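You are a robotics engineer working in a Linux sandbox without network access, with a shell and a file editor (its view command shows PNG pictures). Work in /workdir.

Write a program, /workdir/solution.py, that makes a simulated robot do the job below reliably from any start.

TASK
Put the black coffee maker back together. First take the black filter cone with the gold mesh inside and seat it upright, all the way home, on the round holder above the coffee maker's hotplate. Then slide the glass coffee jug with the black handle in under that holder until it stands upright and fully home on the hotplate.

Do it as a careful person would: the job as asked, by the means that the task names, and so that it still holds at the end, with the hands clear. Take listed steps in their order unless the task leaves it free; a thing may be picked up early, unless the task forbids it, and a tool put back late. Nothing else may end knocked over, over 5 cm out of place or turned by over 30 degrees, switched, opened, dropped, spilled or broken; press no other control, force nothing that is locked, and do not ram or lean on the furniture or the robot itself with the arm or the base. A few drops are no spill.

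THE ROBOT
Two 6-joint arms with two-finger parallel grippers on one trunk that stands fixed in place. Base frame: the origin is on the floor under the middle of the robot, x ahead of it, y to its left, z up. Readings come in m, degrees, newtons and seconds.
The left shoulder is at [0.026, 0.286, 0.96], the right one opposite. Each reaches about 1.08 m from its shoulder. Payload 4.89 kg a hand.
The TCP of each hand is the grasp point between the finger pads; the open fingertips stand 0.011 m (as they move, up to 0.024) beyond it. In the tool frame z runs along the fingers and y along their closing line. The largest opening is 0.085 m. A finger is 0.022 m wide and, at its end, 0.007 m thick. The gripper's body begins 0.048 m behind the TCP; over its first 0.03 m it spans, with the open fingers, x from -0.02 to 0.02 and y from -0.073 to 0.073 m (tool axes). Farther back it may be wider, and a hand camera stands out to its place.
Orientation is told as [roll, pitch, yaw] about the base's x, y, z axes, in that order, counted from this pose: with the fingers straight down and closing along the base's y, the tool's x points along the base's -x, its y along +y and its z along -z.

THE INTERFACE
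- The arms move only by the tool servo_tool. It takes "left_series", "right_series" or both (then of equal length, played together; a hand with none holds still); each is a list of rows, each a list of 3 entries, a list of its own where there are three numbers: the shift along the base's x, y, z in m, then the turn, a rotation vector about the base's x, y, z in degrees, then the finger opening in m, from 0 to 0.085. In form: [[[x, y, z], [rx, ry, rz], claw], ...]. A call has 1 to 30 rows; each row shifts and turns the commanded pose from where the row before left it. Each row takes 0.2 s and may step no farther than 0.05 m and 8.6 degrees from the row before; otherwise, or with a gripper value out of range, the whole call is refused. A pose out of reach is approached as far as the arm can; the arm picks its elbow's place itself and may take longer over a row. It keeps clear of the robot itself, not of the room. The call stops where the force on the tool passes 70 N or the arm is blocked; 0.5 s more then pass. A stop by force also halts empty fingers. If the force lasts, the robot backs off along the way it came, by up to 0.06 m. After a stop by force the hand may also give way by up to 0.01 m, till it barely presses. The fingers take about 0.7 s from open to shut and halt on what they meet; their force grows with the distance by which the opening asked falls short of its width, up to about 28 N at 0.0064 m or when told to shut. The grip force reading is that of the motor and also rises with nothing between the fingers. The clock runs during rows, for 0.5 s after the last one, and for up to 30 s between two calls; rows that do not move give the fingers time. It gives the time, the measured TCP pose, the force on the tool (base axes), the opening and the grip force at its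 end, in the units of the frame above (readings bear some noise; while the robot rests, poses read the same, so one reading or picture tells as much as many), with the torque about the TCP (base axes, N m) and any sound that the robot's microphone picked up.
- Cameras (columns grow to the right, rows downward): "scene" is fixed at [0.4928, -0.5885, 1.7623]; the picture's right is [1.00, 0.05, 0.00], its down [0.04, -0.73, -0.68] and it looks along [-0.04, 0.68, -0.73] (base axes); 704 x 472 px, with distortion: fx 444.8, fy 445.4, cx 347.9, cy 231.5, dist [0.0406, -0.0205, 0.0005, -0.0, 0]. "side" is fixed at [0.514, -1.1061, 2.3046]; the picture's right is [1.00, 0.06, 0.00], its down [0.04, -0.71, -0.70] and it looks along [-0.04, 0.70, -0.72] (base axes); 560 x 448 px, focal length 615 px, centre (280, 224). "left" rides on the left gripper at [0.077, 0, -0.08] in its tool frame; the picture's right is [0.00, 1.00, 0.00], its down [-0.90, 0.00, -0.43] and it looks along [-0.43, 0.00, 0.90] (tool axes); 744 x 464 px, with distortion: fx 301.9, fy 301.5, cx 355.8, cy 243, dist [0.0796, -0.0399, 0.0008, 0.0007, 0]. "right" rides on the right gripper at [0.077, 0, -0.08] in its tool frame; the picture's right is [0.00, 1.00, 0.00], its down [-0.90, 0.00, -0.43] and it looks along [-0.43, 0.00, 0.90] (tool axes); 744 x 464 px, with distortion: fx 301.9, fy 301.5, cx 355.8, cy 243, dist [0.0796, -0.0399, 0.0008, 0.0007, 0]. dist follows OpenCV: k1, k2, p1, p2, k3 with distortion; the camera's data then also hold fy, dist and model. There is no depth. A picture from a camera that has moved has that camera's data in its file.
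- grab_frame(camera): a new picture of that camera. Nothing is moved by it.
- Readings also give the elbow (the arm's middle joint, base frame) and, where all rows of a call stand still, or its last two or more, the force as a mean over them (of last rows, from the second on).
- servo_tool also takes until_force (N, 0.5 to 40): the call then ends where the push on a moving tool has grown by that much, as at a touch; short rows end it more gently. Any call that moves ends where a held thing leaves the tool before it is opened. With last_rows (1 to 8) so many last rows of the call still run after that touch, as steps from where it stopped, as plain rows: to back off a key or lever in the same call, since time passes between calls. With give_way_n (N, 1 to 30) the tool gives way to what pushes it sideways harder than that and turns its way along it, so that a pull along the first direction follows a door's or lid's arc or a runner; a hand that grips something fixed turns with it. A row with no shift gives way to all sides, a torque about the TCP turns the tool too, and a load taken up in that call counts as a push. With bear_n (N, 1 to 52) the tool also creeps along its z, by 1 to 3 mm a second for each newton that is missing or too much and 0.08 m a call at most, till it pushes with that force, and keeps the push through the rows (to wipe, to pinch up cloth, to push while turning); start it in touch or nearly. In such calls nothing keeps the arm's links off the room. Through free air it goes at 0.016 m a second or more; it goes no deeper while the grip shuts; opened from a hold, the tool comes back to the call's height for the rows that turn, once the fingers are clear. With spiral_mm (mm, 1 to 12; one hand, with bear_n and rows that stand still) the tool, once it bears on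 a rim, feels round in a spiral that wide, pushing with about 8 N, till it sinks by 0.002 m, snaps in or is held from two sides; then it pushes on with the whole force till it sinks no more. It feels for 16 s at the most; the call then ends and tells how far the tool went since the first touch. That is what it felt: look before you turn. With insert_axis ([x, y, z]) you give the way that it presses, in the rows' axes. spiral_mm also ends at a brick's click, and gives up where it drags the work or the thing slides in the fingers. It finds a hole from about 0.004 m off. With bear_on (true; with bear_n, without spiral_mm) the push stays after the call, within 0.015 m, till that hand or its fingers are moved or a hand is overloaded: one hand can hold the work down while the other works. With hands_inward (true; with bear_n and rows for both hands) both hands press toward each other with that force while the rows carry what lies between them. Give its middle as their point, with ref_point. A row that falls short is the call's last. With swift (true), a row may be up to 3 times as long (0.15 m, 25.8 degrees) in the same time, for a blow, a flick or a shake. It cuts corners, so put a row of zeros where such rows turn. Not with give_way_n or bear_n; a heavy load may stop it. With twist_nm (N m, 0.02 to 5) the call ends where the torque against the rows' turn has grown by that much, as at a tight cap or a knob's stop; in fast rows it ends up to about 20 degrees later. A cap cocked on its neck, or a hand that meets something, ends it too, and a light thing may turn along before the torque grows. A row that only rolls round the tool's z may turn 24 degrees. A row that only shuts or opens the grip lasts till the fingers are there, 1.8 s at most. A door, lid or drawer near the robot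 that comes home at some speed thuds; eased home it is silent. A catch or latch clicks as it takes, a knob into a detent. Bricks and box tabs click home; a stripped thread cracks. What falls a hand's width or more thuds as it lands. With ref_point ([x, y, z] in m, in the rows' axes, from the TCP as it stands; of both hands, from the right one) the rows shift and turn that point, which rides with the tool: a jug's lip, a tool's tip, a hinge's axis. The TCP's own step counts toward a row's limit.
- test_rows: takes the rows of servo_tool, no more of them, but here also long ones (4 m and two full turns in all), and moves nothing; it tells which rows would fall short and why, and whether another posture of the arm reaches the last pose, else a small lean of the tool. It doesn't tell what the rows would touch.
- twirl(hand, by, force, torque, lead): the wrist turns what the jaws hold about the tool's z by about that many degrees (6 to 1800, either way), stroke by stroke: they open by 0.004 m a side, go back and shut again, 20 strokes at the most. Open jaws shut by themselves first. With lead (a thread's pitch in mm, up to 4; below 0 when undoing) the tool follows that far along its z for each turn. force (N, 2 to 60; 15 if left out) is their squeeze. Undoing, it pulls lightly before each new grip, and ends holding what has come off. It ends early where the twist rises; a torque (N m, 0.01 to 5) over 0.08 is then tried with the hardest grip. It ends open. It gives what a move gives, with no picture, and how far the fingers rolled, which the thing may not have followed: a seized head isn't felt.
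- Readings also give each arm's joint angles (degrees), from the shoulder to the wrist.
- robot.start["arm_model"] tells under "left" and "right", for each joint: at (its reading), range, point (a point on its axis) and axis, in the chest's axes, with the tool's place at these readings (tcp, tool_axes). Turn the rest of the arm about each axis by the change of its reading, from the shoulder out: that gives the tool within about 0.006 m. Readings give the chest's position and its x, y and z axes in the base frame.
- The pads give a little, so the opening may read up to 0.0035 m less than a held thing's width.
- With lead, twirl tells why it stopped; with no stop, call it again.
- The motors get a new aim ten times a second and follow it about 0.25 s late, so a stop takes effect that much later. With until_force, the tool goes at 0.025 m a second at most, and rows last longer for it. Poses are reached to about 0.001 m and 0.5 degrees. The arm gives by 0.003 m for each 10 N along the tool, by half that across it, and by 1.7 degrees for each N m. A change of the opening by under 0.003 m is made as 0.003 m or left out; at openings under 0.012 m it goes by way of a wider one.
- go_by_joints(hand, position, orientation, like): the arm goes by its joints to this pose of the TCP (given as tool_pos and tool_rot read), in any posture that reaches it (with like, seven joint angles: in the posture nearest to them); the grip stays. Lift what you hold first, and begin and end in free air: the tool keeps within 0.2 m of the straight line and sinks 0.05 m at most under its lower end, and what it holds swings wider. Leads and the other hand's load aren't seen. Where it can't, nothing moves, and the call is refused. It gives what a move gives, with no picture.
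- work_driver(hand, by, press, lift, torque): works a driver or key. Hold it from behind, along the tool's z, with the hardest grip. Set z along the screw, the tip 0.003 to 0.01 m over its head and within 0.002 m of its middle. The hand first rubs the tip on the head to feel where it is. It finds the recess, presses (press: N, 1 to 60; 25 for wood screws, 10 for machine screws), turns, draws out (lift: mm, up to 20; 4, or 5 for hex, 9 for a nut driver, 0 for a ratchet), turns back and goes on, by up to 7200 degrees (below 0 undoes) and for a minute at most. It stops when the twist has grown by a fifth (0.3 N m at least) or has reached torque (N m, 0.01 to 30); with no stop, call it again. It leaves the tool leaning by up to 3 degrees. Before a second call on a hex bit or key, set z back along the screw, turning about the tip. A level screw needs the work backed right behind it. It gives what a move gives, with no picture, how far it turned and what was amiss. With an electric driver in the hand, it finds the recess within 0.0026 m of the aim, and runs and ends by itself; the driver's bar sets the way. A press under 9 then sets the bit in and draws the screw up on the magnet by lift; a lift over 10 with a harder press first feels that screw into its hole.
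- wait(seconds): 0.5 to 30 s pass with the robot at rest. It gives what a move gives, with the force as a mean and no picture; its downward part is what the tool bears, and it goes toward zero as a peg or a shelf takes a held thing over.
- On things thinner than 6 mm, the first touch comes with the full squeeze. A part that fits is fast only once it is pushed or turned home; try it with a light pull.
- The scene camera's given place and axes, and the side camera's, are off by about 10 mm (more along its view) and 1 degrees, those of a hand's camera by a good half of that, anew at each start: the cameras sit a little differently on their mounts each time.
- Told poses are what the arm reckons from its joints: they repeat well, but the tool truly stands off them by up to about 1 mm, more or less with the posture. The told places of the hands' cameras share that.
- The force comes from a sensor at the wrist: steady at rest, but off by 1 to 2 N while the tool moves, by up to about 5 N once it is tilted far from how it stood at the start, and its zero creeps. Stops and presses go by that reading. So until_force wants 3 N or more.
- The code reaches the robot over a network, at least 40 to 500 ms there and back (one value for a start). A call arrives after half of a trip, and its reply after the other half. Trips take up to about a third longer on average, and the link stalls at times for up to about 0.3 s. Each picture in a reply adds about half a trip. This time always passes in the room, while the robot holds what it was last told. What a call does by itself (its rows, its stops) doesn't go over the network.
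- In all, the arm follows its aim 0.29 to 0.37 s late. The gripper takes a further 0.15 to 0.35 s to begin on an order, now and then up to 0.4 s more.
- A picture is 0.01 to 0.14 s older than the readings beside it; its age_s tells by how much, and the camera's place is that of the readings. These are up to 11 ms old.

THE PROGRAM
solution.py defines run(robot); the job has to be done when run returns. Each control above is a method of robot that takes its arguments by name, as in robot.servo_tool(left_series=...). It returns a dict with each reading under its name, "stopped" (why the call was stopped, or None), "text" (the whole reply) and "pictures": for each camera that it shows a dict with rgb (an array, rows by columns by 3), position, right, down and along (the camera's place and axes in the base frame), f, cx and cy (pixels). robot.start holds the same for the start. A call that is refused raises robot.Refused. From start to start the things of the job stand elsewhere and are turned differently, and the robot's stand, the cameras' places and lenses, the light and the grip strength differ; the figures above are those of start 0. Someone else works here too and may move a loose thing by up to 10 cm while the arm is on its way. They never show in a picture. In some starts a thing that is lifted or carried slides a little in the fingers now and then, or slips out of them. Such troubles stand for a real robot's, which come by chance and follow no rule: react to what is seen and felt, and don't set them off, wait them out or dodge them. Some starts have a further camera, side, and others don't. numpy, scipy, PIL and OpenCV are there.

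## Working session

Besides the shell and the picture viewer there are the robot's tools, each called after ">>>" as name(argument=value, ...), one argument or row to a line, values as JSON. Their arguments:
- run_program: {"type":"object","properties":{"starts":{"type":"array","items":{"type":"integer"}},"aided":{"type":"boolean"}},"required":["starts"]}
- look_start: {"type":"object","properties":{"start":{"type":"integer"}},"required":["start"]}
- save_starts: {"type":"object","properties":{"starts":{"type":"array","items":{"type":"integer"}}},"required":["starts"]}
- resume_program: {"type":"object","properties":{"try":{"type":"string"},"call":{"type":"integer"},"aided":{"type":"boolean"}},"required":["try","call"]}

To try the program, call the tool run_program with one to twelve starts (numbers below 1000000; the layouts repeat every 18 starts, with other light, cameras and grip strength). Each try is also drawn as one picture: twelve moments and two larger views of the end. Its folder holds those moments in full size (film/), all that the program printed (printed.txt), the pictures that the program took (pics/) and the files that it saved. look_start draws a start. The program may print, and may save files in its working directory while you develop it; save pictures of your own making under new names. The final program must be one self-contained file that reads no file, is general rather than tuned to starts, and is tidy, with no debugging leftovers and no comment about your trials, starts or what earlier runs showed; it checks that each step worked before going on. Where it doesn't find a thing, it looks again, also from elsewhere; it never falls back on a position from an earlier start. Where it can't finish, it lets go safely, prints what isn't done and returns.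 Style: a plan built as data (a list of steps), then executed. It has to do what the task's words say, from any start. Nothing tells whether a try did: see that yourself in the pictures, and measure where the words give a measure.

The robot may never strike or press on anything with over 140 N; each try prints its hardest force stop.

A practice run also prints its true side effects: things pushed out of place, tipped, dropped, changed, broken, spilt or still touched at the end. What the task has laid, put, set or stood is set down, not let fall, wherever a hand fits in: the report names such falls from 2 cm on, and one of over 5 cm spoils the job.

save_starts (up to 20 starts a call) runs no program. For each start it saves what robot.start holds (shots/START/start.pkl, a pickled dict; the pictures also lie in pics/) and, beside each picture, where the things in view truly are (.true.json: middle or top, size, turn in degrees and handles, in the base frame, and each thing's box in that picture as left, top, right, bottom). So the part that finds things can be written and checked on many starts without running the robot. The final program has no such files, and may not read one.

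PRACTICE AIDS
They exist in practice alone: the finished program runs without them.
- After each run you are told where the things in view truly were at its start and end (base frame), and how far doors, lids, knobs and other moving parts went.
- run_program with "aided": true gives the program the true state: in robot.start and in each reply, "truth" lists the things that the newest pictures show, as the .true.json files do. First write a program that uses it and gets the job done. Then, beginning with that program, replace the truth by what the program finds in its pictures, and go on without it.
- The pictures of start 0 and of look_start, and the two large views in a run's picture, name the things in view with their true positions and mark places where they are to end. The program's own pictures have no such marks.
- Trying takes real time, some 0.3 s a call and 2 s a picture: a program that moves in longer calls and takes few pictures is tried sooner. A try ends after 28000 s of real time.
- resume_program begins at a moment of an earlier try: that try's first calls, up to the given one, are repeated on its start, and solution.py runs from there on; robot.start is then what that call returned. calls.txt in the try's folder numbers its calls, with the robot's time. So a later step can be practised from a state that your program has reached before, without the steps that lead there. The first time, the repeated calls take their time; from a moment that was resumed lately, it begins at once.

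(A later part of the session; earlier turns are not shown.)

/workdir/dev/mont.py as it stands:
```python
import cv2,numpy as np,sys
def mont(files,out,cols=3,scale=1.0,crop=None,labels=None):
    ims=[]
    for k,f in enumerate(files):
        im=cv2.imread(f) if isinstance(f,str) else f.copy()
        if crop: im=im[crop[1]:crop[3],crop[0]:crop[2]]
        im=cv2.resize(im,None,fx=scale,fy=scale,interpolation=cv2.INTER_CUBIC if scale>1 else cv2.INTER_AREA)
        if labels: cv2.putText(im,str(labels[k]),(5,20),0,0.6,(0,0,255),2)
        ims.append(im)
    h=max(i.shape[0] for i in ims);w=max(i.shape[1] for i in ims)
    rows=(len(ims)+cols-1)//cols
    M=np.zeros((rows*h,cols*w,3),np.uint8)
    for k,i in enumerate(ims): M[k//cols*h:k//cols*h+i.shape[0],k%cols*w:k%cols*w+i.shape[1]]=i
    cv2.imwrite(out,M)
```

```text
ot 1.119 open 0.014 37.5 [-0.6, -0.4, -3.3] None
   filter adj 61.6 slide [-1.  1. -1.] tilt 0 foot 1.105 open 0.014 37.6 [-0.8, 0.1, -3.3] None
STOPPED stopped in row 4 (right hand): the force on the tool changed by as much as was asked; the commanded pose now lies on the row's line, as far along as the tool got
   filter down 63.1 slide [-0.  0. -0.] tilt 0 foot 1.097 open 0.014 38.0 [-0.4, 0.2, -1.5] stopped in row 4 (right hand): the force on the tool changed by as much as was asked; the commanded pose now lies on the row's line, as far along as the tool got
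   ee jug shut 78.2 slide [0. 0. 0.] tilt 0 foot 0.9 open 0.0136 37.7 [-0.3, 0.5, -3.8] None
   ee jug lift 80.7 slide [ 0.  0. -0.] tilt 0 foot 0.926 open 0.0136 38.6 [-1.0, -0.1, -6.6] None
   ee jug lift 82.6 slide [-0. -0. -0.] tilt 0 foot 0.953 open 0.0136 38.1 [-1.1, -0.4, -6.7] None
   ee jug align 84.1 slide [-0.  0. -1.] tilt 0 foot 0.952 open 0.0136 37.9 [-1.1, -0.2, -5.6] None
   ee jug before 85.8 slide [ 0. -0. -0.] tilt 0 foot 0.953 open 0.0136 38.0 [-1.0, -0.1, -5.5] None
   ee jug before 87.5 slide [-0. -0. -1.] tilt 0 foot 0.953 open 0.0136 37.8 [-0.9, -0.4, -5.6] None
   ee jug before 89.1 slide [ 0.  0. -1.] tilt 0 foot 0.953 open 0.0136 37.7 [-0.9, -0.3, -5.6] None
   ee jug before 90.8 slide [ 1. -0. -0.] tilt 0 foot 0.953 open 0.0136 37.6 [-0.9, -0.4, -5.9] None
   ee jug before 92.5 slide [-0.  0. -1.] tilt 0 foot 0.954 open 0.0136 37.3 [-0.8, -0.6, -5.7] None
   ee jug adj 93.8 slide [ 0. -0. -0.] tilt 0 foot 0.953 open 0.0136 37.9 [-0.9, -0.1, -5.4] None
   ee jug in 96.5 slide [-0. -0. -1.] tilt 0 foot 0.952 open 0.0136 38.3 [-1.1, -0.2, -5.7] None
   ee jug in 99.3 slide [ 0.  0. -1.] tilt 0 foot 0.953 open 0.0136 37.6 [-0.7, 0.0, -5.9] None
   ee jug in 102.1 slide [ 0.  0. -1.] tilt 0 foot 0.953 open 0.0136 37.5 [-0.8, 0.0, -5.3] None
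   ee jug in 104.9 slide [ 0. -0. -1.] tilt 0 foot 0.952 open 0.0136 37.5 [-0.7, -0.2, -5.3] None
STOPPED stopped in row 6 (right hand): the force on the tool changed by as much as was asked; the commanded pose now lies on the row's line, as far along as the tool got
   ee jug down 106.8 slide [ 0.  0. -0.] tilt 0 foot 0.94 open 0.0136 37.9 [-0.9, 0.1, -4.3] stopped in row 6 (right hand): the force on the tool changed by as much as was asked; the commanded pose now lies on the row's line, as far along as the tool got
END (array([0.59694205, 0.17997533, 1.098     ]), -93.0, 0) (array([0.598 , 0.1695, 0.94  ]), -90.0, 0) [0.598 0.17  0.   ]

start 8: the program ran to its end; ended at 126 s after 84 calls; force stops 0; side effects: none; picture: runs/004_start8/film.png
truly, at the start (base frame, m): permanent mesh coffee filter middle [0.598, 0.152, 0.988], turned -90.0 degrees; coffee maker filter seat top [0.598, 0.17, 1.098], turned -84.0 degrees; coffee jug middle [0.574, -0.195, 0.962], turned 81.0 degrees; coffee maker hotplate top [0.598, 0.17, 0.94], turned -84.0 degrees; coffee maker water tank middle [0.581, 0.33, 1.133], turned -84.0 degrees; coffee maker middle [0.59, 0.245, 1.077], turned -84.0 degrees; microwave timer dial middle [0.683, -0.153, 1.529], turned to 0.0 degrees (shut 0.0, open 300.0); coffee maker switch middle [0.518, 0.127, 0.921], slid to -0.0 (shut 0.0, open 0.003); hood light button middle [0.616, -0.39, 1.476], slid to -0.0 (shut 0.0, open 0.003); coffee maker plug middle [0.76, 0.438, 1.1], turned 0.0 degrees; microwave door middle [0.711, 0.081, 1.576], turned to 0.0 degrees (shut 0.0, open 100.0)
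truly, at the end (base frame, m): permanent mesh coffee filter middle [0.598, 0.162, 1.146], turned -90.0 degrees; coffee maker filter seat top [0.598, 0.17, 1.098], turned -84.0 degrees; coffee jug middle [0.598, 0.147, 1.002], turned -90.0 degrees; coffee maker hotplate top [0.598, 0.17, 0.94], turned -84.0 degrees; coffee maker switch middle [0.518, 0.127, 0.921], slid to -0.0 (shut 0.0, open 0.003); toaster cancel button middle [0.818, 0.036, 0.936], slid to -0.0 (shut 0.0, open 0.002); kitchen roll middle [0.85, -0.125, 1.021], turned -90.0 degrees; kitchen roll holder middle [0.85, -0.125, 1.062], turned -90.0 degrees; toaster lever middle [0.874, 0.103, 1.023], slid to -0.0 (shut 0.0, open 0.072); toaster browning dial middle [0.873, 0.012, 0.936], turned to 100.0 degrees (shut 0.0, open 250.0); coffee maker middle [0.59, 0.245, 1.077], turned -84.0 degrees; cutlery drawer middle [0.656, -0.16, 0.777], slid to 0.0 (shut 0.0, open 0.408); toaster middle [0.884, 0.131, 0.99], turned -20.0 degrees; coffee maker water tank middle [0.581, 0.33, 1.133], turned -84.0 degrees; kitchen roll middle [0.92, -0.24, 1.012], turned -90.0 degrees
truly, parts that move: microwave timer dial turns from 0 (shut) to 300 (open) degrees: 0 at the start, 0 to 0 on the way, 0 at the end; coffee maker switch slides from 0 (shut) to 3 (open) mm: -0 at the start, -0 to -0 on the way, -0 at the end; hood light button slides from 0 (shut) to 3 (open) mm: -0 at the start, -0 to -0 on the way, -0 at the end; microwave door turns from 0 (shut) to 100 (open) degrees: 0 at the start, 0 to 0 on the way, 0 at the end; toaster cancel button slides from 0 (shut) to 2 (open) mm: -0 at the start, -0 to -0 on the way, -0 at the end; cutlery drawer slides from 0 (shut) to 408 (open) mm: 0 at the start,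 0 to 0 on the way, 0 at the end; toaster browning dial turns from 0 (shut) to 250 (open) degrees: 100 at the start, 100 to 100 on the way, 100 at the end; toaster lever slides from 0 (shut) to 72 (open) mm: -0 at the start, -0 to -0 on the way, -0 at the end
014 34.0 [-1.5, 0.6, 0.1] None
STOPPED stopped in row 4 (right hand): the force on the tool changed by as much as was asked; the commanded pose now lies on the row's line, as far along as the tool got
   filter down 79.9 slide [ 1.  1. -0.] tilt 0 foot 1.098 open 0.014 33.9 [-2.4, 0.8, 0.8] stopped in row 4 (right hand): the force on the tool changed by as much as was asked; the commanded pose now lies on the row's line, as far along as the tool got
STOPPED stopped in row 5 (right hand): the arm was blocked (hand on something outside); the commanded pose is now the measured one
STOPPED stopped in row 2 (right hand): the arm was blocked; the commanded pose is now the measured one
   ee jug shut 94.5 slide [0. 0. 0.] tilt 0 foot 0.9 open 0.0135 33.7 [-2.4, 1.0, 1.1] None
   ee jug lift 97.1 slide [-0.  0. -1.] tilt 0 foot 0.925 open 0.0135 34.0 [-1.9, 1.3, -2.2] None
   ee jug lift 98.9 slide [ 0.  0. -0.] tilt 0 foot 0.952 open 0.0135 33.9 [-1.9, 1.5, -2.2] None
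   ee jug align 100.2 slide [-1.  0. -0.] tilt 0 foot 0.951 open 0.0135 33.6 [-1.9, 1.0, -2.0] None
   ee jug before 101.8 slide [ 0.  0. -0.] tilt 0 foot 0.952 open 0.0135 33.9 [-2.1, 0.7, -1.8] None
   ee jug before 103.4 slide [-0. -0. -0.] tilt 0 foot 0.952 open 0.0135 34.1 [-2.6, 0.6, -1.8] None
   ee jug before 105.0 slide [ 1.  0. -0.] tilt 0 foot 0.953 open 0.0135 33.5 [-2.3, 1.0, -1.4] None
   ee jug before 106.7 slide [ 0.  0. -0.] tilt 0 foot 0.953 open 0.0135 34.3 [-2.2, 0.9, -2.7] None
   ee jug adj 107.9 slide [ 0. -0. -1.] tilt 0 foot 0.953 open 0.0135 33.6 [-2.3, 0.2, -2.3] None
   ee jug in 110.7 slide [-0. -0. -1.] tilt 0 foot 0.952 open 0.0135 33.6 [-2.0, 0.2, -1.9] None
   ee jug in 113.4 slide [ 0.  1. -0.] tilt 0 foot 0.953 open 0.0135 33.5 [-2.3, 0.9, -2.6] None
   ee jug in 116.1 slide [-1.  0. -0.] tilt 0 foot 0.954 open 0.0135 33.7 [-2.0, 0.7, -1.8] None
   ee jug in 118.9 slide [ 0.  0. -0.] tilt 0 foot 0.953 open 0.0135 33.7 [-2.1, 1.2, -2.0] None
STOPPED stopped in row 6 (right hand): the force on the tool changed by as much as was asked; the commanded pose now lies on the row's line, as far along as the tool got
   ee jug down 120.8 slide [ 0. -0. -1.] tilt 0 foot 0.94 open 0.0135 33.7 [-2.4, 1.1, -1.4] stopped in row 6 (right hand): the force on the tool changed by as much as was asked; the commanded pose now lies on the row's line, as far along as the tool got
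END (array([0.598, 0.18 , 1.098]), -90.0, 0) (array([0.598 , 0.1695, 0.94  ]), -90.0, 0) [0.598 0.17  0.   ]

start 9: the program ran to its end; ended at 158 s after 130 calls; force stops 1, the hardest at 90 N; side effects: none; picture: runs/004_start9/film.png
truly, at the start (base frame, m): permanent mesh coffee filter middle [0.598, 0.152, 0.988], turned -90.0 degrees; coffee maker filter seat top [0.598, 0.17, 1.098], turned -84.0 degrees; coffee jug middle [0.618, -0.056, 0.962], turned -119.0 degrees; coffee maker hotplate top [0.598, 0.17, 0.94], turned -84.0 degrees; coffee maker water tank middle [0.581, 0.329, 1.133], turned -84.0 degrees; microwave timer dial middle [0.683, -0.154, 1.529], turned to 0.0 degrees (shut 0.0, open 300.0); coffee maker middle [0.59, 0.245, 1.077], turned -84.0 degrees; hood light button middle [0.616, -0.39, 1.476], slid to -0.0 (shut 0.0, open 0.003); coffee maker switch middle [0.518, 0.127, 0.921], slid to -0.0 (shut 0.0, open 0.003); microwave power dial middle [0.683, -0.154, 1.634], turned to 180.0 degrees (shut 0.0, open 180.0); coffee maker plug middle [0.76, 0.438, 1.1], turned 0.0 degrees; microwave door middle [0.711, 0.081, 1.576], turned to 0.0 degrees (shut 0.0, open 100.0)
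truly, at the end (base frame, m): permanent mesh coffee filter middle [0.616, 0.139, 1.146], turned -63.0 degrees; coffee maker filter seat top [0.602, 0.199, 1.098], turned -83.0 degrees; coffee jug middle [0.6, 0.145, 1.002], turned -90.0 degrees; coffee maker hotplate top [0.602, 0.199, 0.94], turned -83.0 degrees; coffee maker switch middle [0.522, 0.155, 0.921], slid to -0.0 (shut 0.0, open 0.003); toaster cancel button middle [0.818, 0.036, 0.936], slid to -0.0 (shut 0.0, open 0.002); kitchen roll middle [0.85, -0.125, 1.021], turned -90.0 degrees; kitchen roll holder middle [0.85, -0.125, 1.062], turned -90.0 degrees; toaster lever middle [0.874, 0.103, 1.023], slid to -0.0 (shut 0.0, open 0.072); toaster browning dial middle [0.873, 0.012, 0.936], turned to 100.0 degrees (shut 0.0, open 250.0); cutlery drawer middle [0.656, -0.16, 0.777], slid to 0.0 (shut 0.0, open 0.408); toaster middle [0.884, 0.131, 0.99], turned -20.0 degrees; coffee maker middle [0.593, 0.274, 1.077], turned -83.0 degrees; coffee maker water tank middle [0.583, 0.358, 1.133], turned -83.0 degrees; kitchen roll middle [0.92, -0.24, 1.012], turned -90.0 degrees
truly, parts that move: microwave timer dial turns from 0 (shut) to 300 (open) degrees: 0 at the start, 0 to 0 on the way, 0 at the end; hood light button slides from 0 (shut) to 3 (open) mm: -0 at the start, -0 to -0 on the way, -0 at the end; coffee maker switch slides from 0 (shut) to 3 (open) mm: -0 at the start, -0 to -0 on the way, -0 at the end; microwave power dial turns from 0 (shut) to 180 (open) degrees: 180 at the start, 180 to 180 on the way, 180 at the end; microwave door turns from 0 (shut) to 100 (open) degrees: 0 at the start, 0 to 0 on the way, 0 at the end; toaster cancel button slides from 0 (shut) to 2 (open) mm: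 -0 at the start, -0 to -0 on the way, -0 at the end; toaster browning dial turns from 0 (shut) to 250 (open) degrees: 100 at the start, 100 to 100 on the way, 100 at the end; cutlery drawer slides from 0 (shut) to 408 (open) mm: 0 at the start, 0 to 0 on the way, 0 at the end
and on something outside); the commanded pose is now the measured one
STOPPED stopped in row 2 (right hand): the arm was blocked (hand on something outside); the commanded pose is now the measured one
STOPPED stopped in row 3 (right hand): the arm was blocked; the commanded pose is now the measured one
STOPPED stopped in row 3 (right hand): the arm was blocked; the commanded pose is now the measured one
STOPPED stopped in row 9 (right hand): the force on the tool passed its limit at 90 N (the readings are from after the stop); the commanded pose is now the measured one
MISSED coffee jug [ 0.598  -0.1795  0.9   ] -90.0 [ 0.60139268 -0.19550343  0.885     ] -91.0
MOVED before coffee jug [ 0.60017756 -0.16853084  0.9       ] -93.0 [ 0.628  -0.1205  0.9   ] -90.0
   ee jug shut 131.6 slide [0. 0. 0.] tilt 0 foot 0.9 open 0.0136 23.7 [-0.3, 0.8, 0.4] None
   ee jug lift 133.5 slide [ 0.  0. -1.] tilt 0 foot 0.926 open 0.0136 23.9 [-1.0, 1.5, -2.5] None
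EV ee jug lift 135.2 slide [ 0. -2. -4.] tilt 4 foot 0.943 open 0.0136 24.1 [-1.2, 0.7, -2.5] None
   ee jug align 136.2 slide [ 0. -2. -5.] tilt 4 foot 0.943 open 0.0136 23.6 [-1.4, 0.7, -2.5] None
   ee jug before 137.7 slide [-0. -2. -5.] tilt 4 foot 0.946 open 0.0136 23.2 [-1.3, 1.0, -2.2] None
   ee jug before 139.2 slide [-0. -2. -5.] tilt 3 foot 0.949 open 0.0136 23.8 [-0.3, 1.4, -2.1] None
   ee jug before 140.7 slide [-0. -3. -5.] tilt 4 foot 0.952 open 0.0136 23.7 [-1.1, 0.1, -2.2] None
   ee jug adj 141.8 slide [-0. -3. -5.] tilt 4 foot 0.953 open 0.0136 24.0 [-1.1, 0.7, -2.9] None
   ee jug in 144.4 slide [-0. -2. -5.] tilt 4 foot 0.953 open 0.0136 23.8 [-1.7, 1.5, -2.9] None
   ee jug in 147.0 slide [-0. -2. -5.] tilt 4 foot 0.954 open 0.0136 23.3 [-0.8, 0.7, -2.4] None
   ee jug in 149.5 slide [ 0. -2. -5.] tilt 4 foot 0.953 open 0.0136 23.9 [-1.0, 0.4, -2.2] None
   ee jug in 152.2 slide [-0. -2. -5.] tilt 4 foot 0.953 open 0.0136 23.9 [-1.4, 0.5, -2.5] None
STOPPED stopped in row 7 (right hand): the force on the tool changed by as much as was asked; the commanded pose now lies on the row's line, as far along as the tool got
EV ee jug down 154.1 slide [ 0. -1. -3.] tilt 2 foot 0.942 open 0.0136 23.4 [-1.6, 0.7, -2.0] stopped in row 7 (right hand): the force on the tool changed by as much as was asked; the commanded pose now lies on the row's line, as far along as the tool got
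END (array([0.60782817, 0.15503812, 1.098     ]), -63.0, 0) (array([0.6   , 0.1675, 0.94  ]), -90.0, 0) [0.598 0.17  0.   ]

start 10: the program ran to its end; ended at 139 s after 104 calls; force stops 0; side effects: none; picture: runs/004_start10/film.png
truly, at the start (base frame, m): permanent mesh coffee filter middle [0.648, 0.202, 0.988], turned -90.0 degrees; coffee maker filter seat top [0.648, 0.22, 1.098], turned -84.0 degrees; coffee jug middle [0.608, -0.024, 0.962], turned -166.0 degrees; coffee maker hotplate top [0.648, 0.22, 0.94], turned -84.0 degrees; coffee maker water tank middle [0.631, 0.379, 1.133], turned -84.0 degrees; microwave timer dial middle [0.733, -0.104, 1.529], turned to 0.0 degrees (shut 0.0, open 300.0)
truly, at the end (base frame, m): permanent mesh coffee filter middle [0.65, 0.213, 1.146], turned -83.0 degrees; coffee maker filter seat top [0.651, 0.243, 1.098], turned -84.0 degrees; coffee jug middle [0.646, 0.198, 1.002], turned -94.0 degrees; coffee maker hotplate top [0.651, 0.243, 0.94], turned -84.0 degrees; coffee maker switch middle [0.57, 0.199, 0.921], slid to -0.0 (shut 0.0, open 0.003); toaster cancel button middle [0.868, 0.086, 0.936], slid to -0.0 (shut 0.0, open 0.002); kitchen roll middle [0.9, -0.075, 1.021], turned -90.0 degrees; kitchen roll holder middle [0.9, -0.075, 1.062], turned -90.0 degrees; toaster lever middle [0.924, 0.152, 1.023], slid to -0.0 (shut 0.0, open 0.072); toaster browning dial middle [0.923, 0.062, 0.936], turned to 100.0 degrees (shut 0.0, open 250.0); cutlery drawer middle [0.706, -0.11, 0.777], slid to 0.0 (shut 0.0, open 0.408); coffee maker middle [0.643, 0.317, 1.077], turned -84.0 degrees; toaster middle [0.934, 0.181, 0.99], turned -20.0 degrees; coffee maker water tank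 middle [0.634, 0.401, 1.133], turned -84.0 degrees; kitchen roll middle [0.97, -0.19, 1.012], turned -90.0 degrees
truly, parts that move: microwave timer dial turns from 0 (shut) to 300 (open) degrees: 0 at the start, 0 to 0 on the way, 0 at the end; coffee maker switch slides from 0 (shut) to 3 (open) mm: -0 at the start, -0 to -0 on the way, -0 at the end; hood light button slides from 0 (shut) to 3 (open) mm: -0 at the start, -0 to -0 on the way, -0 at the end; toaster cancel button slides from 0 (shut) to 2 (open) mm: -0 at the start, -0 to -0 on the way, -0 at the end; cutlery drawer slides from 0 (shut) to 408 (open) mm: 0 at the start, 0 to 0 on the way, 0 at the end; toaster browning dial turns from 0 (shut) to 250 (open) degrees: 100 at the start, 100 to 100 on the way, 100 at the end; toaster lever slides from 0 (shut) to 72 (open) mm: -0 at the start, -0 to -0 on the way, -0 at the end; oven temperature knob turns from 0 (shut) to 250 (open) degrees: 0 at the start, 0 to 0 on the way, 0 at the end
's line, as far along as the tool got
   filter down 95.7 slide [-1. -0. -0.] tilt 0 foot 1.098 open 0.014 30.7 [-0.6, 0.9, 1.8] stopped in row 5 (right hand): the force on the tool changed by as much as was asked; the commanded pose now lies on the row's line, as far along as the tool got
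STOPPED stopped in row 5 (right hand): the arm was blocked (hand on something outside); the commanded pose is now the measured one
STOPPED stopped in row 2 (right hand): the arm was blocked (hand on something outside); the commanded pose is now the measured one
STOPPED stopped in row 3 (right hand): the arm was blocked; the commanded pose is now the measured one
   ee jug shut 109.2 slide [0. 0. 0.] tilt 1 foot 0.899 open 0.014 30.5 [0.4, 0.5, 1.9] None
   ee jug lift 111.4 slide [-1.  1. -1.] tilt 1 foot 0.925 open 0.014 31.2 [-0.8, 0.5, -2.1] None
   ee jug lift 113.2 slide [-0.  0. -1.] tilt 1 foot 0.952 open 0.0135 31.0 [-1.1, 0.3, -2.5] None
   ee jug align 114.4 slide [-1.  0. -1.] tilt 1 foot 0.951 open 0.0135 30.5 [-0.7, 0.7, -1.8] None
   ee jug before 116.0 slide [-1. -0. -1.] tilt 1 foot 0.952 open 0.0135 31.0 [-0.7, 0.4, -2.2] None
   ee jug before 117.6 slide [-2. -0. -1.] tilt 1 foot 0.952 open 0.0135 30.4 [-0.7, 0.3, -2.6] None
   ee jug before 119.2 slide [-2. -0. -1.] tilt 1 foot 0.953 open 0.0135 31.0 [-0.7, 0.0, -2.3] None
   ee jug before 120.8 slide [-2. -0. -1.] tilt 1 foot 0.954 open 0.0135 31.3 [-1.3, 0.4, -2.3] None
   ee jug adj 122.0 slide [-2. -0. -1.] tilt 1 foot 0.953 open 0.0135 30.6 [-1.0, -0.1, -1.6] None
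   ee jug in 124.7 slide [-1. -0. -1.] tilt 1 foot 0.953 open 0.0135 30.8 [-1.1, 0.3, -2.4] None
   ee jug in 127.4 slide [-2. -0. -1.] tilt 1 foot 0.954 open 0.0135 30.6 [-0.4, 0.0, -2.0] None
   ee jug in 130.1 slide [-2. -1. -1.] tilt 1 foot 0.953 open 0.0135 31.4 [-1.2, -0.1, -1.5] None
   ee jug in 132.8 slide [-2. -1. -0.] tilt 1 foot 0.953 open 0.0135 30.8 [-1.1, -0.5, -2.1] None
STOPPED stopped in row 6 (right hand): the force on the tool changed by as much as was asked; the commanded pose now lies on the row's line, as far along as the tool got
   ee jug down 134.7 slide [-2. -1. -1.] tilt 1 foot 0.94 open 0.0135 31.2 [-1.0, 0.4, -1.6] stopped in row 6 (right hand): the force on the tool changed by as much as was asked; the commanded pose now lies on the row's line, as far along as the tool got
END (array([0.64780635, 0.23086583, 1.098     ]), -83.0, 0) (array([0.64756952, 0.22044519, 0.94      ]), -94.0, 0) [0.648 0.22  0.   ]

start 11: the program ran to its end; ended at 126 s after 94 calls; force stops 0; side effects: none; picture: runs/004_start11/film.png
truly, at the start (base frame, m): permanent mesh coffee filter middle [0.598, 0.102, 0.988], turned -90.0 degrees; coffee maker filter seat top [0.598, 0.12, 1.098], turned -84.0 degrees; coffee jug middle [0.534, -0.112, 0.962], turned 171.0 degrees; coffee maker water tank middle [0.581, 0.279, 1.133], turned -84.0 degrees; microwave timer dial middle [0.683, -0.204, 1.529], turned to 0.0 degrees (shut 0.0, open 300.0); coffee maker middle [0.59, 0.195, 1.077], turned -84.0 degrees; coffee maker switch middle [0.518, 0.077, 0.921], slid to -0.0 (shut 0.0, open 0.003)
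truly, at the end (base frame, m): permanent mesh coffee filter middle [0.597, 0.114, 1.146], turned -91.0 degrees; coffee maker filter seat top [0.591, 0.15, 1.098], turned -85.0 degrees; coffee jug middle [0.598, 0.098, 1.002], turned -90.0 degrees; coffee maker hotplate top [0.591, 0.15, 0.94], turned -85.0 degrees; coffee maker switch middle [0.511, 0.107, 0.921], slid to -0.0 (shut 0.0, open 0.003); toaster cancel button middle [0.818, -0.014, 0.936], slid to -0.0 (shut 0.0, open 0.002); kitchen roll middle [0.85, -0.175, 1.021], turned -90.0 degrees; kitchen roll holder middle [0.85, -0.175, 1.062], turned -90.0 degrees; toaster lever middle [0.874, 0.053, 1.023], slid to -0.0 (shut 0.0, open 0.072); toaster browning dial middle [0.873, -0.038, 0.936], turned to 100.0 degrees (shut 0.0, open 250.0); cutlery drawer middle [0.656, -0.21, 0.777], slid to 0.0 (shut 0.0, open 0.408); toaster middle [0.884, 0.081, 0.99], turned -20.0 degrees; coffee maker middle [0.585, 0.225, 1.077], turned -85.0 degrees; coffee maker water tank middle [0.577, 0.308, 1.133], turned -85.0 degrees; kitchen roll middle [0.92, -0.29, 1.012], turned -90.0 degrees
truly, parts that move: microwave timer dial turns from 0 (shut) to 300 (open) degrees: 0 at the start, 0 to 0 on the way, 0 at the end; coffee maker switch slides from 0 (shut) to 3 (open) mm: -0 at the start, -0 to -0 on the way, -0 at the end; toaster cancel button slides from 0 (shut) to 2 (open) mm: -0 at the start, -0 to -0 on the way, -0 at the end; cutlery drawer slides from 0 (shut) to 408 (open) mm: 0 at the start, 0 to 0 on the way, 0 at the end; toaster lever slides from 0 (shut) to 72 (open) mm: -0 at the start, -0 to -0 on the way, -0 at the end; toaster browning dial turns from 0 (shut) to 250 (open) degrees: 100 at the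 start, 100 to 100 on the way, 100 at the end; utensil drawer slides from 0 (shut) to 408 (open) mm: 0 at the start, 0 to 0 on the way, 0 at the end; oven temperature knob turns from 0 (shut) to 250 (open) degrees: 0 at the start, 0 to 0 on the way, 0 at the end
 slide [ 0.  0. -0.] tilt 0 foot 1.118 open 0.0141 43.9 [0.7, 0.2, 1.7] None
   filter over 81.8 slide [ 1. -0.  0.] tilt 0 foot 1.119 open 0.0141 43.4 [0.2, -0.1, 1.7] None
   filter adj 83.3 slide [1. 0. 0.] tilt 0 foot 1.105 open 0.0141 44.1 [0.4, 0.8, 2.5] None
STOPPED stopped in row 5 (right hand): the force on the tool changed by as much as was asked; the commanded pose now lies on the row's line, as far along as the tool got
   filter down 84.7 slide [0. 0. 0.] tilt 0 foot 1.098 open 0.0141 44.0 [1.2, 0.2, 4.5] stopped in row 5 (right hand): the force on the tool changed by as much as was asked; the commanded pose now lies on the row's line, as far along as the tool got
   ee jug shut 97.7 slide [0. 0. 0.] tilt 0 foot 0.9 open 0.0136 43.7 [0.3, 1.6, 3.1] None
   ee jug lift 99.6 slide [-1. -0. -1.] tilt 0 foot 0.926 open 0.0136 44.1 [0.3, 0.0, -0.1] None
   ee jug lift 101.3 slide [-0. -0. -1.] tilt 0 foot 0.952 open 0.0136 43.7 [0.1, 0.5, -0.6] None
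   ee jug align 102.4 slide [-0. -0. -1.] tilt 0 foot 0.952 open 0.0136 44.2 [0.3, 0.1, -0.6] None
   ee jug before 103.9 slide [ 0. -0. -1.] tilt 0 foot 0.953 open 0.0136 43.4 [0.7, 0.1, 0.0] None
   ee jug before 105.4 slide [-0. -0. -1.] tilt 0 foot 0.952 open 0.0136 43.8 [1.0, 0.5, -0.1] None
   ee jug before 106.9 slide [-0. -0. -1.] tilt 0 foot 0.953 open 0.0136 44.1 [0.7, -0.4, -0.4] None
   ee jug before 108.4 slide [ 0. -0. -0.] tilt 0 foot 0.954 open 0.0136 43.7 [1.1, -0.1, 0.2] None
   ee jug adj 109.4 slide [ 1. -0. -1.] tilt 0 foot 0.953 open 0.0136 43.8 [1.2, -0.1, 0.2] None
   ee jug in 112.0 slide [ 0. -0. -1.] tilt 0 foot 0.953 open 0.0136 43.8 [0.9, 0.1, -0.3] None
   ee jug in 114.6 slide [ 0. -0. -0.] tilt 0 foot 0.952 open 0.0136 43.6 [0.2, -0.3, -0.1] None
   ee jug in 117.2 slide [ 0. -1. -1.] tilt 0 foot 0.953 open 0.0136 43.8 [1.5, 0.0, -0.6] None
   ee jug in 119.8 slide [ 0. -1. -0.] tilt 0 foot 0.952 open 0.0136 43.4 [0.6, -0.5, 0.2] None
STOPPED stopped in row 6 (right hand): the force on the tool changed by as much as was asked; the commanded pose now lies on the row's line, as far along as the tool got
   ee jug down 121.6 slide [ 1. -1. -0.] tilt 0 foot 0.94 open 0.0136 43.5 [0.2, 0.5, 1.1] stopped in row 6 (right hand): the force on the tool changed by as much as was asked; the commanded pose now lies on the row's line, as far along as the tool got
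END (array([0.59731414, 0.13199726, 1.098     ]), -91.0, 0) (array([0.598 , 0.1205, 0.94  ]), -90.0, 0) [0.598 0.12  0.   ]

start 12: the program ran to its end; ended at 183 s after 120 calls; force stops 0; side effects: none; picture: runs/004_start12/film.png
truly, at the start (base frame, m): permanent mesh coffee filter middle [0.648, 0.152, 0.988], turned -90.0 degrees; coffee maker filter seat top [0.648, 0.17, 1.098], turned -84.0 degrees; coffee jug middle [0.569, -0.066, 0.962], turned -159.0 degrees; coffee maker water tank middle [0.631, 0.329, 1.133], turned -84.0 degrees; coffee maker middle [0.64, 0.245, 1.077], turned -84.0 degrees; coffee maker switch middle [0.568, 0.127, 0.921], slid to -0.0 (shut 0.0, open 0.003); microwave timer dial middle [0.733, -0.154, 1.529], turned to 0.0 degrees (shut 0.0, open 300.0)
truly, at the end (base frame, m): permanent mesh coffee filter middle [0.653, 0.153, 1.146], turned -80.0 degrees; coffee maker filter seat top [0.652, 0.199, 1.098], turned -84.0 degrees; coffee jug middle [0.647, 0.148, 1.002], turned -92.0 degrees; coffee maker switch middle [0.572, 0.155, 0.921], slid to -0.0 (shut 0.0, open 0.003); toaster cancel button middle [0.868, 0.036, 0.936], slid to -0.0 (shut 0.0, open 0.002); kitchen roll middle [0.9, -0.125, 1.021], turned -90.0 degrees; kitchen roll holder middle [0.9, -0.125, 1.062], turned -90.0 degrees; toaster lever middle [0.924, 0.102, 1.023], slid to -0.0 (shut 0.0, open 0.072); toaster browning dial middle [0.923, 0.012, 0.936], turned to 100.0 degrees (shut 0.0, open 250.0); cutlery drawer middle [0.706, -0.16, 0.777], slid to 0.0 (shut 0.0, open 0.408); coffee maker middle [0.643, 0.273, 1.077], turned -84.0 degrees; toaster middle [0.934, 0.131, 0.99], turned -20.0 degrees; coffee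 maker water tank middle [0.634, 0.357, 1.133], turned -84.0 degrees; kitchen roll middle [0.97, -0.24, 1.012], turned -90.0 degrees
truly, parts that move: coffee maker switch slides from 0 (shut) to 3 (open) mm: -0 at the start, -0 to -0 on the way, -0 at the end; microwave timer dial turns from 0 (shut) to 300 (open) degrees: 0 at the start, 0 to 0 on the way, 0 at the end; hood light button slides from 0 (shut) to 3 (open) mm: -0 at the start, -0 to -0 on the way, -0 at the end; cutlery drawer slides from 0 (shut) to 408 (open) mm: 0 at the start, 0 to 0 on the way, 0 at the end; toaster cancel button slides from 0 (shut) to 2 (open) mm: -0 at the start, -0 to -0 on the way, -0 at the end; toaster browning dial turns from 0 (shut) to 250 (open) degrees: 100 at the start, 100 to 100 on the way, 100 at the end; oven temperature knob turns from 0 (shut) to 250 (open) degrees: 0 at the start, 0 to 0 on the way, 0 at the end; toaster lever slides from 0 (shut) to 72 (open) mm: -0 at the start, -0 to -0 on the way, -0 at the end
es on the row's line, as far along as the tool got
   filter down 131.7 slide [-0. -2. -4.] tilt 4 foot 1.097 open 0.0139 35.7 [-0.7, -1.7, -0.9] stopped in row 5 (right hand): the force on the tool changed by as much as was asked; the commanded pose now lies on the row's line, as far along as the tool got
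STOPPED stopped in row 5 (right hand): the arm was blocked; the commanded pose is now the measured one
STOPPED stopped in row 2 (right hand): the arm was blocked; the commanded pose is now the measured one
STOPPED stopped in row 2 (right hand): the arm was blocked (hand on something outside); the commanded pose is now the measured one
   ee jug shut 148.0 slide [0. 0. 0.] tilt 1 foot 0.899 open 0.0139 35.4 [0.3, -2.2, 0.5] None
   ee jug lift 151.0 slide [-1. -0.  0.] tilt 1 foot 0.925 open 0.0136 35.6 [-0.8, -1.9, -3.2] None
   ee jug lift 152.9 slide [-1. -1. -1.] tilt 1 foot 0.951 open 0.0136 35.9 [-0.6, -1.8, -3.1] None
   ee jug align 154.3 slide [-1. -1. -1.] tilt 1 foot 0.95 open 0.0136 35.8 [-0.6, -2.0, -3.6] None
   ee jug before 156.1 slide [-1. -1. -0.] tilt 1 foot 0.95 open 0.0136 35.5 [-0.2, -2.0, -2.8] None
   ee jug before 157.9 slide [-1. -0. -1.] tilt 1 foot 0.951 open 0.0136 36.5 [-0.3, -2.1, -2.8] None
   ee jug before 159.7 slide [-1. -1. -1.] tilt 1 foot 0.952 open 0.0136 35.7 [-0.4, -2.0, -2.8] None
   ee jug before 161.5 slide [-1. -1. -0.] tilt 1 foot 0.953 open 0.0136 35.7 [-0.7, -2.3, -3.2] None
   ee jug adj 162.9 slide [-1. -1. -0.] tilt 1 foot 0.953 open 0.0136 36.1 [-0.9, -2.1, -3.1] None
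   ee jug in 165.8 slide [-2. -1. -1.] tilt 1 foot 0.953 open 0.0136 35.3 [-0.5, -2.1, -2.7] None
   ee jug in 168.8 slide [-1. -1. -1.] tilt 1 foot 0.954 open 0.0136 35.3 [-0.7, -1.8, -2.9] None
   ee jug in 171.8 slide [-1. -1. -1.] tilt 1 foot 0.953 open 0.0136 36.1 [-0.8, -2.0, -3.2] None
   ee jug in 174.7 slide [-2. -1. -1.] tilt 1 foot 0.953 open 0.0136 35.1 [-0.7, -1.9, -3.0] None
STOPPED stopped in row 7 (right hand): the force on the tool changed by as much as was asked; the commanded pose now lies on the row's line, as far along as the tool got
   ee jug down 176.8 slide [-2. -1. -0.] tilt 0 foot 0.94 open 0.0136 35.9 [-0.6, -1.8, -2.2] stopped in row 7 (right hand): the force on the tool changed by as much as was asked; the commanded pose now lies on the row's line, as far along as the tool got
END (array([0.64987433, 0.17072654, 1.098     ]), -80.0, 0) (array([0.64778524, 0.17048629, 0.94      ]), -92.0, 0) [0.648 0.17  0.   ]
```

```bash
cd /workdir; for i in 1 2 3 4 5 6 7 8 9 10 11 12; do echo "== $i"; grep -E '^EV|MOVED|MISSED|LOST|AFTER|TIPPED' runs/004_start$i/printed.txt | cut -c1-100; done; sed -n '/filter adj/,/jug shut/p' runs/004_start3/printed.txt | tail -6| cut -c1-100
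```

```text
== 1
MISSED coffee jug [ 0.599  -0.1815  0.9   ] -90.0 [ 0.57335189 -0.12862326  0.9       ] -96.0
== 2
== 3
== 4
== 5
MISSED permanent mesh coffee filter [0.598 0.12  0.94 ] -90.0 [0.60212567 0.14772654 0.917     ] -10
== 6
MOVED before permanent mesh coffee filter [0.548 0.22  0.94 ] -90.0 [0.53431414 0.25699726 0.94     
== 7
MISSED permanent mesh coffee filter [0.598 0.17  0.94 ] -90.0 [0.60412567 0.20172654 0.916     ] -10
== 8
== 9
EV ee jug lift 15.4 slide [ -8. -12. -27.] tilt 0 foot 0.9 open 0.0 14.4 [0.2, -0.2, -0.3] stopped i
LOST
AFTER coffee jug (array([ 0.62422517, -0.04979712,  0.9       ]), -126.0, 0)
MISSED permanent mesh coffee filter [0.598 0.17  0.94 ] -90.0 [0.60049488 0.19582483 0.94      ] -82
EV filter out 79.4 slide [-0. -1. -2.] tilt 3 foot 0.963 open 0.0139 24.0 [-0.2, 1.2, -0.6] None
EV filter out 81.9 slide [  1.  -7. -20.] tilt 12 foot 0.934 open 0.0139 23.6 [-1.0, 1.6, 1.3] None
EV filter up 88.4 slide [  2.  -9. -23.] tilt 15 foot 0.975 open 0.0139 23.8 [-1.2, 0.9, -0.6] None
MISSED coffee jug [ 0.598  -0.1795  0.9   ] -90.0 [ 0.60139268 -0.19550343  0.885     ] -91.0
MOVED before coffee jug [ 0.60017756 -0.16853084  0.9       ] -93.0 [ 0.628  -0.1205  0.9   ] -90.0
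EV ee jug lift 135.2 slide [ 0. -2. -4.] tilt 4 foot 0.943 open 0.0136 24.1 [-1.2, 0.7, -2.5] None
EV ee jug down 154.1 slide [ 0. -1. -3.] tilt 2 foot 0.942 open 0.0136 23.4 [-1.6, 0.7, -2.0] stoppe
== 10
MISSED coffee jug [ 0.62983165 -0.01855676  0.9       ] -166.0 [ 0.62651686 -0.08142164  0.9       ]
MISSED permanent mesh coffee filter [0.648 0.22  0.94 ] -90.0 [0.65180635 0.24686583 0.94      ] -83
== 11
MISSED permanent mesh coffee filter [0.598 0.12  0.94 ] -90.0 [0.59031414 0.17799726 0.94      ] -91
== 12
MOVED before coffee jug [ 0.59000556 -0.05793672  0.9       ] -159.0 [ 0.66400556 -0.01293672  0.9  
EV ee jug carry 26.7 slide [-14.  -1. -27.] tilt 0 foot 0.9 open 0.0 21.5 [0.0, 0.2, 0.1] stopped in
LOST
AFTER coffee jug (array([ 0.64586164, -0.05657135,  0.9       ]), -158.0, 0)
MISSED permanent mesh coffee filter [0.648 0.17  0.94 ] -90.0 [0.65049488 0.19482483 0.94      ] -82
EV filter over 125.2 slide [ 0. -3. -4.] tilt 5 foot 1.111 open 0.0139 35.9 [-0.7, -2.5, -0.8] None
   filter over 74.8 slide [-0.  0. -1.] tilt 0 foot 1.118 open 0.0139 25.2 [0.1, -1.8, -0.8] None
   filter over 77.6 slide [-0.  0. -0.] tilt 0 foot 1.118 open 0.0139 25.2 [-0.4, -1.8, -0.5] None
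   filter adj 79.2 slide [-0.  0. -0.] tilt 0 foot 1.105 open 0.0139 24.4 [-1.0, -1.0, -0.2] None
STOPPED stopped in row 4 (right hand): the force on the tool changed by as much as was asked; the co
   filter down 80.8 slide [ 0. -0. -0.] tilt 0 foot 1.098 open 0.0139 24.6 [-0.5, -1.0, 1.9] stopped
   ee jug shut 95.9 slide [0. 0. 0.] tilt 0 foot 0.9 open 0.0135 24.9 [-0.7, -1.2, 0.0] None
```

View /workdir/runs/004_start11/film.png

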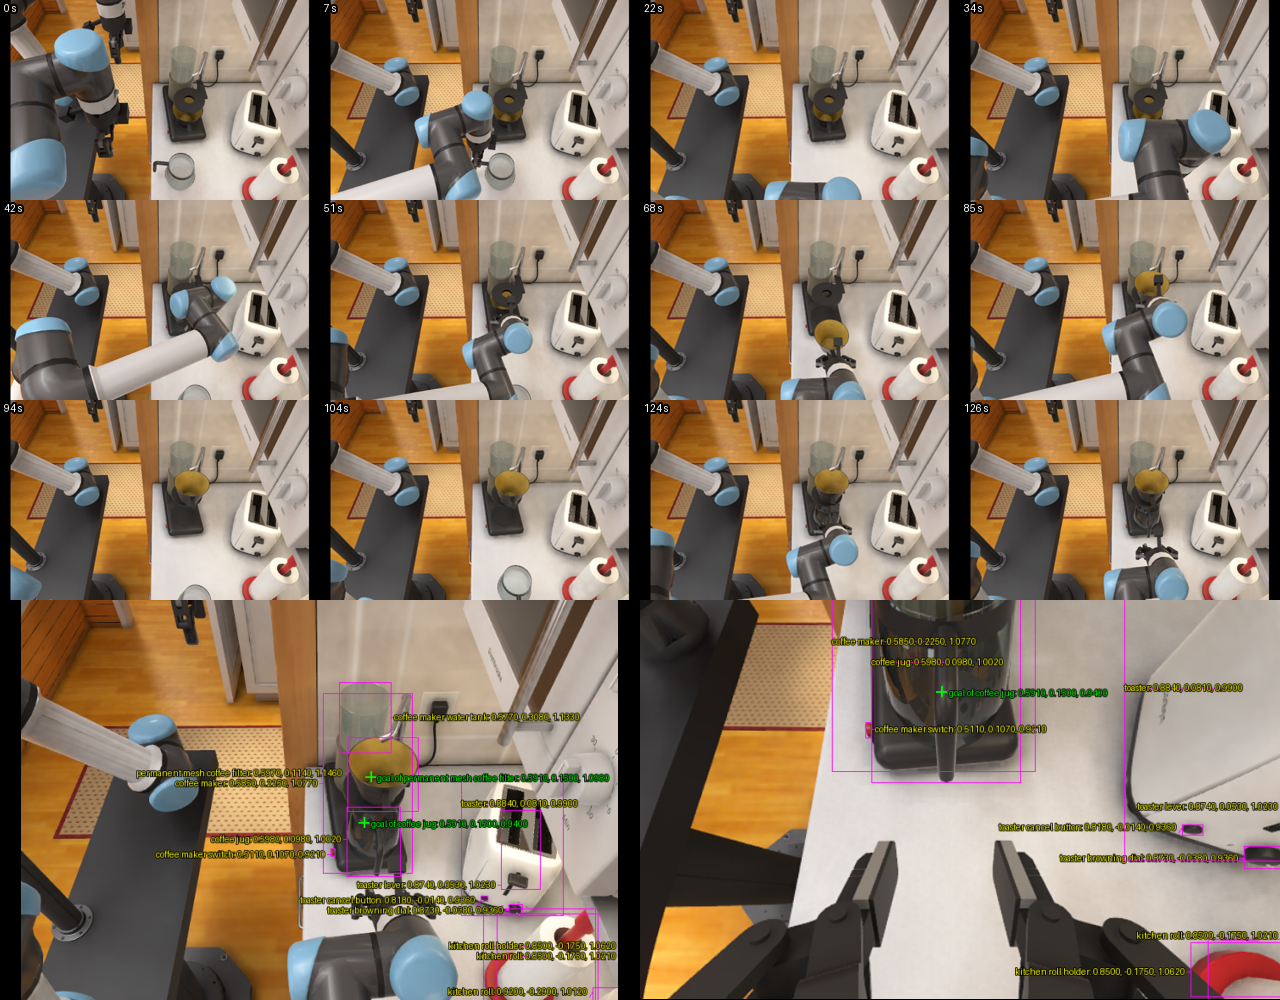

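```bash
cd /workdir; for i in 5 7 11; do echo == $i; grep -B4 -A2 'MISSED' runs/004_start$i/printed.txt | cut -c1-150; done; grep -E 'filter (shut|out|up|adj|down)' runs/004_start3/printed.txt | cut -c1-80; cd dev;  python3 -c "
from mont import *
import glob
ims=[];lab=[]
for i,ks in ((7,(1,2,3,4)),(11,(4,5,6,7))):
  r=sorted(glob.glob(f'../runs/004_start{i}/pics/*_right.png'))
  for k in ks: ims.append(cv2.imread(r[k])[:,120:600]);lab.append(r[k][-25:])
mont(ims,'m1.png',4,.85,labels=lab)"
```

```text
== 5
   ee jug turn 36.6 slide [ 1. -2. -1.] tilt 1 foot 0.921 open 0.0137 24.1 [0.0, 0.1, -2.2] None
STOPPED stopped in row 8 (right hand): the force on the tool changed by as much as was asked; the commanded pose now lies on the row's line, as far al
   ee jug down 38.9 slide [ 1. -1. -1.] tilt 0 foot 0.9 open 0.0137 23.2 [-0.2, 0.4, -2.0] stopped in row 8 (right hand): the force on the tool change
STOPPED stopped in row 2 (right hand): the arm was blocked (hand on something outside); the commanded pose is now the measured one
MISSED permanent mesh coffee filter [0.598 0.12  0.94 ] -90.0 [0.60212567 0.14772654 0.917     ] -100.0
   filter shut 65.2 slide [0. 0. 0.] tilt 0 foot 0.94 open 0.0141 23.7 [-1.9, -0.4, 0.5] None
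   filter lift 67.2 slide [-1.  0.  0.] tilt 0 foot 0.967 open 0.0141 24.0 [-0.8, -3.7, -8.3] None
== 7
STOPPED stopped in row 2 (right hand): the arm was blocked; the commanded pose is now the measured one
MISSED permanent mesh coffee filter [0.598 0.17  0.94 ] -90.0 [0.60412567 0.20172654 0.916     ] -100.0
   filter shut 30.8 slide [0. 0. 0.] tilt 0 foot 0.94 open 0.014 37.7 [-0.9, -0.5, -2.5] None
   filter lift 33.3 slide [ 0.  0. -1.] tilt 0 foot 0.965 open 0.014 37.9 [-0.5, -2.9, -12.7] None
== 11
STOPPED stopped in row 8 (right hand): the force on the tool changed by as much as was asked; the commanded pose now lies on the row's line, as far al
   ee jug down 26.3 slide [-1. -1.  0.] tilt 0 foot 0.9 open 0.0136 43.6 [0.3, 0.2, -2.3] stopped in row 8 (right hand): the force on the tool changed
STOPPED stopped in row 10 (right hand): the arm was blocked (forearm on something outside); the commanded pose is now the measured one
STOPPED stopped in row 4 (right hand): the arm was blocked (forearm on something outside); the commanded pose is now the measured one
MISSED permanent mesh coffee filter [0.598 0.12  0.94 ] -90.0 [0.59031414 0.17799726 0.94      ] -91.0
   filter shut 55.0 slide [0. 0. 0.] tilt 0 foot 0.94 open 0.0141 43.7 [0.8, 0.0, 3.2] None
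   filter lift 56.9 slide [1. 1. 0.] tilt 0 foot 0.97 open 0.0141 44.2 [0.8, 1.1, 1.5] None
   filter shut 51.7 slide [0. 0. 0.] tilt 0 foot 0.94 open 0.0139 25.2 [-1.4, -1
   filter out 57.1 slide [-0.  0.  0.] tilt 0 foot 0.971 open 0.0139 24.6 [-0.2,
   filter out 59.9 slide [-0. -0. -0.] tilt 0 foot 0.969 open 0.0139 25.2 [-0.6,
   filter out 62.8 slide [-0.  1.  0.] tilt 0 foot 0.969 open 0.0139 25.1 [-0.6,
   filter up 64.5 slide [-0.  0. -0.] tilt 0 foot 1.019 open 0.0139 24.7 [0.0, -
   filter up 66.1 slide [0. 0. 0.] tilt 0 foot 1.069 open 0.0139 24.4 [-0.8, -1.
   filter up 67.8 slide [-0.  1.  0.] tilt 0 foot 1.119 open 0.0139 24.8 [-0.2, 
   filter adj 69.0 slide [-0.  0. -0.] tilt 0 foot 1.117 open 0.0139 24.9 [-0.6,
   filter adj 79.2 slide [-0.  0. -0.] tilt 0 foot 1.105 open 0.0139 24.4 [-1.0,
   filter down 80.8 slide [ 0. -0. -0.] tilt 0 foot 1.098 open 0.0139 24.6 [-0.5
```

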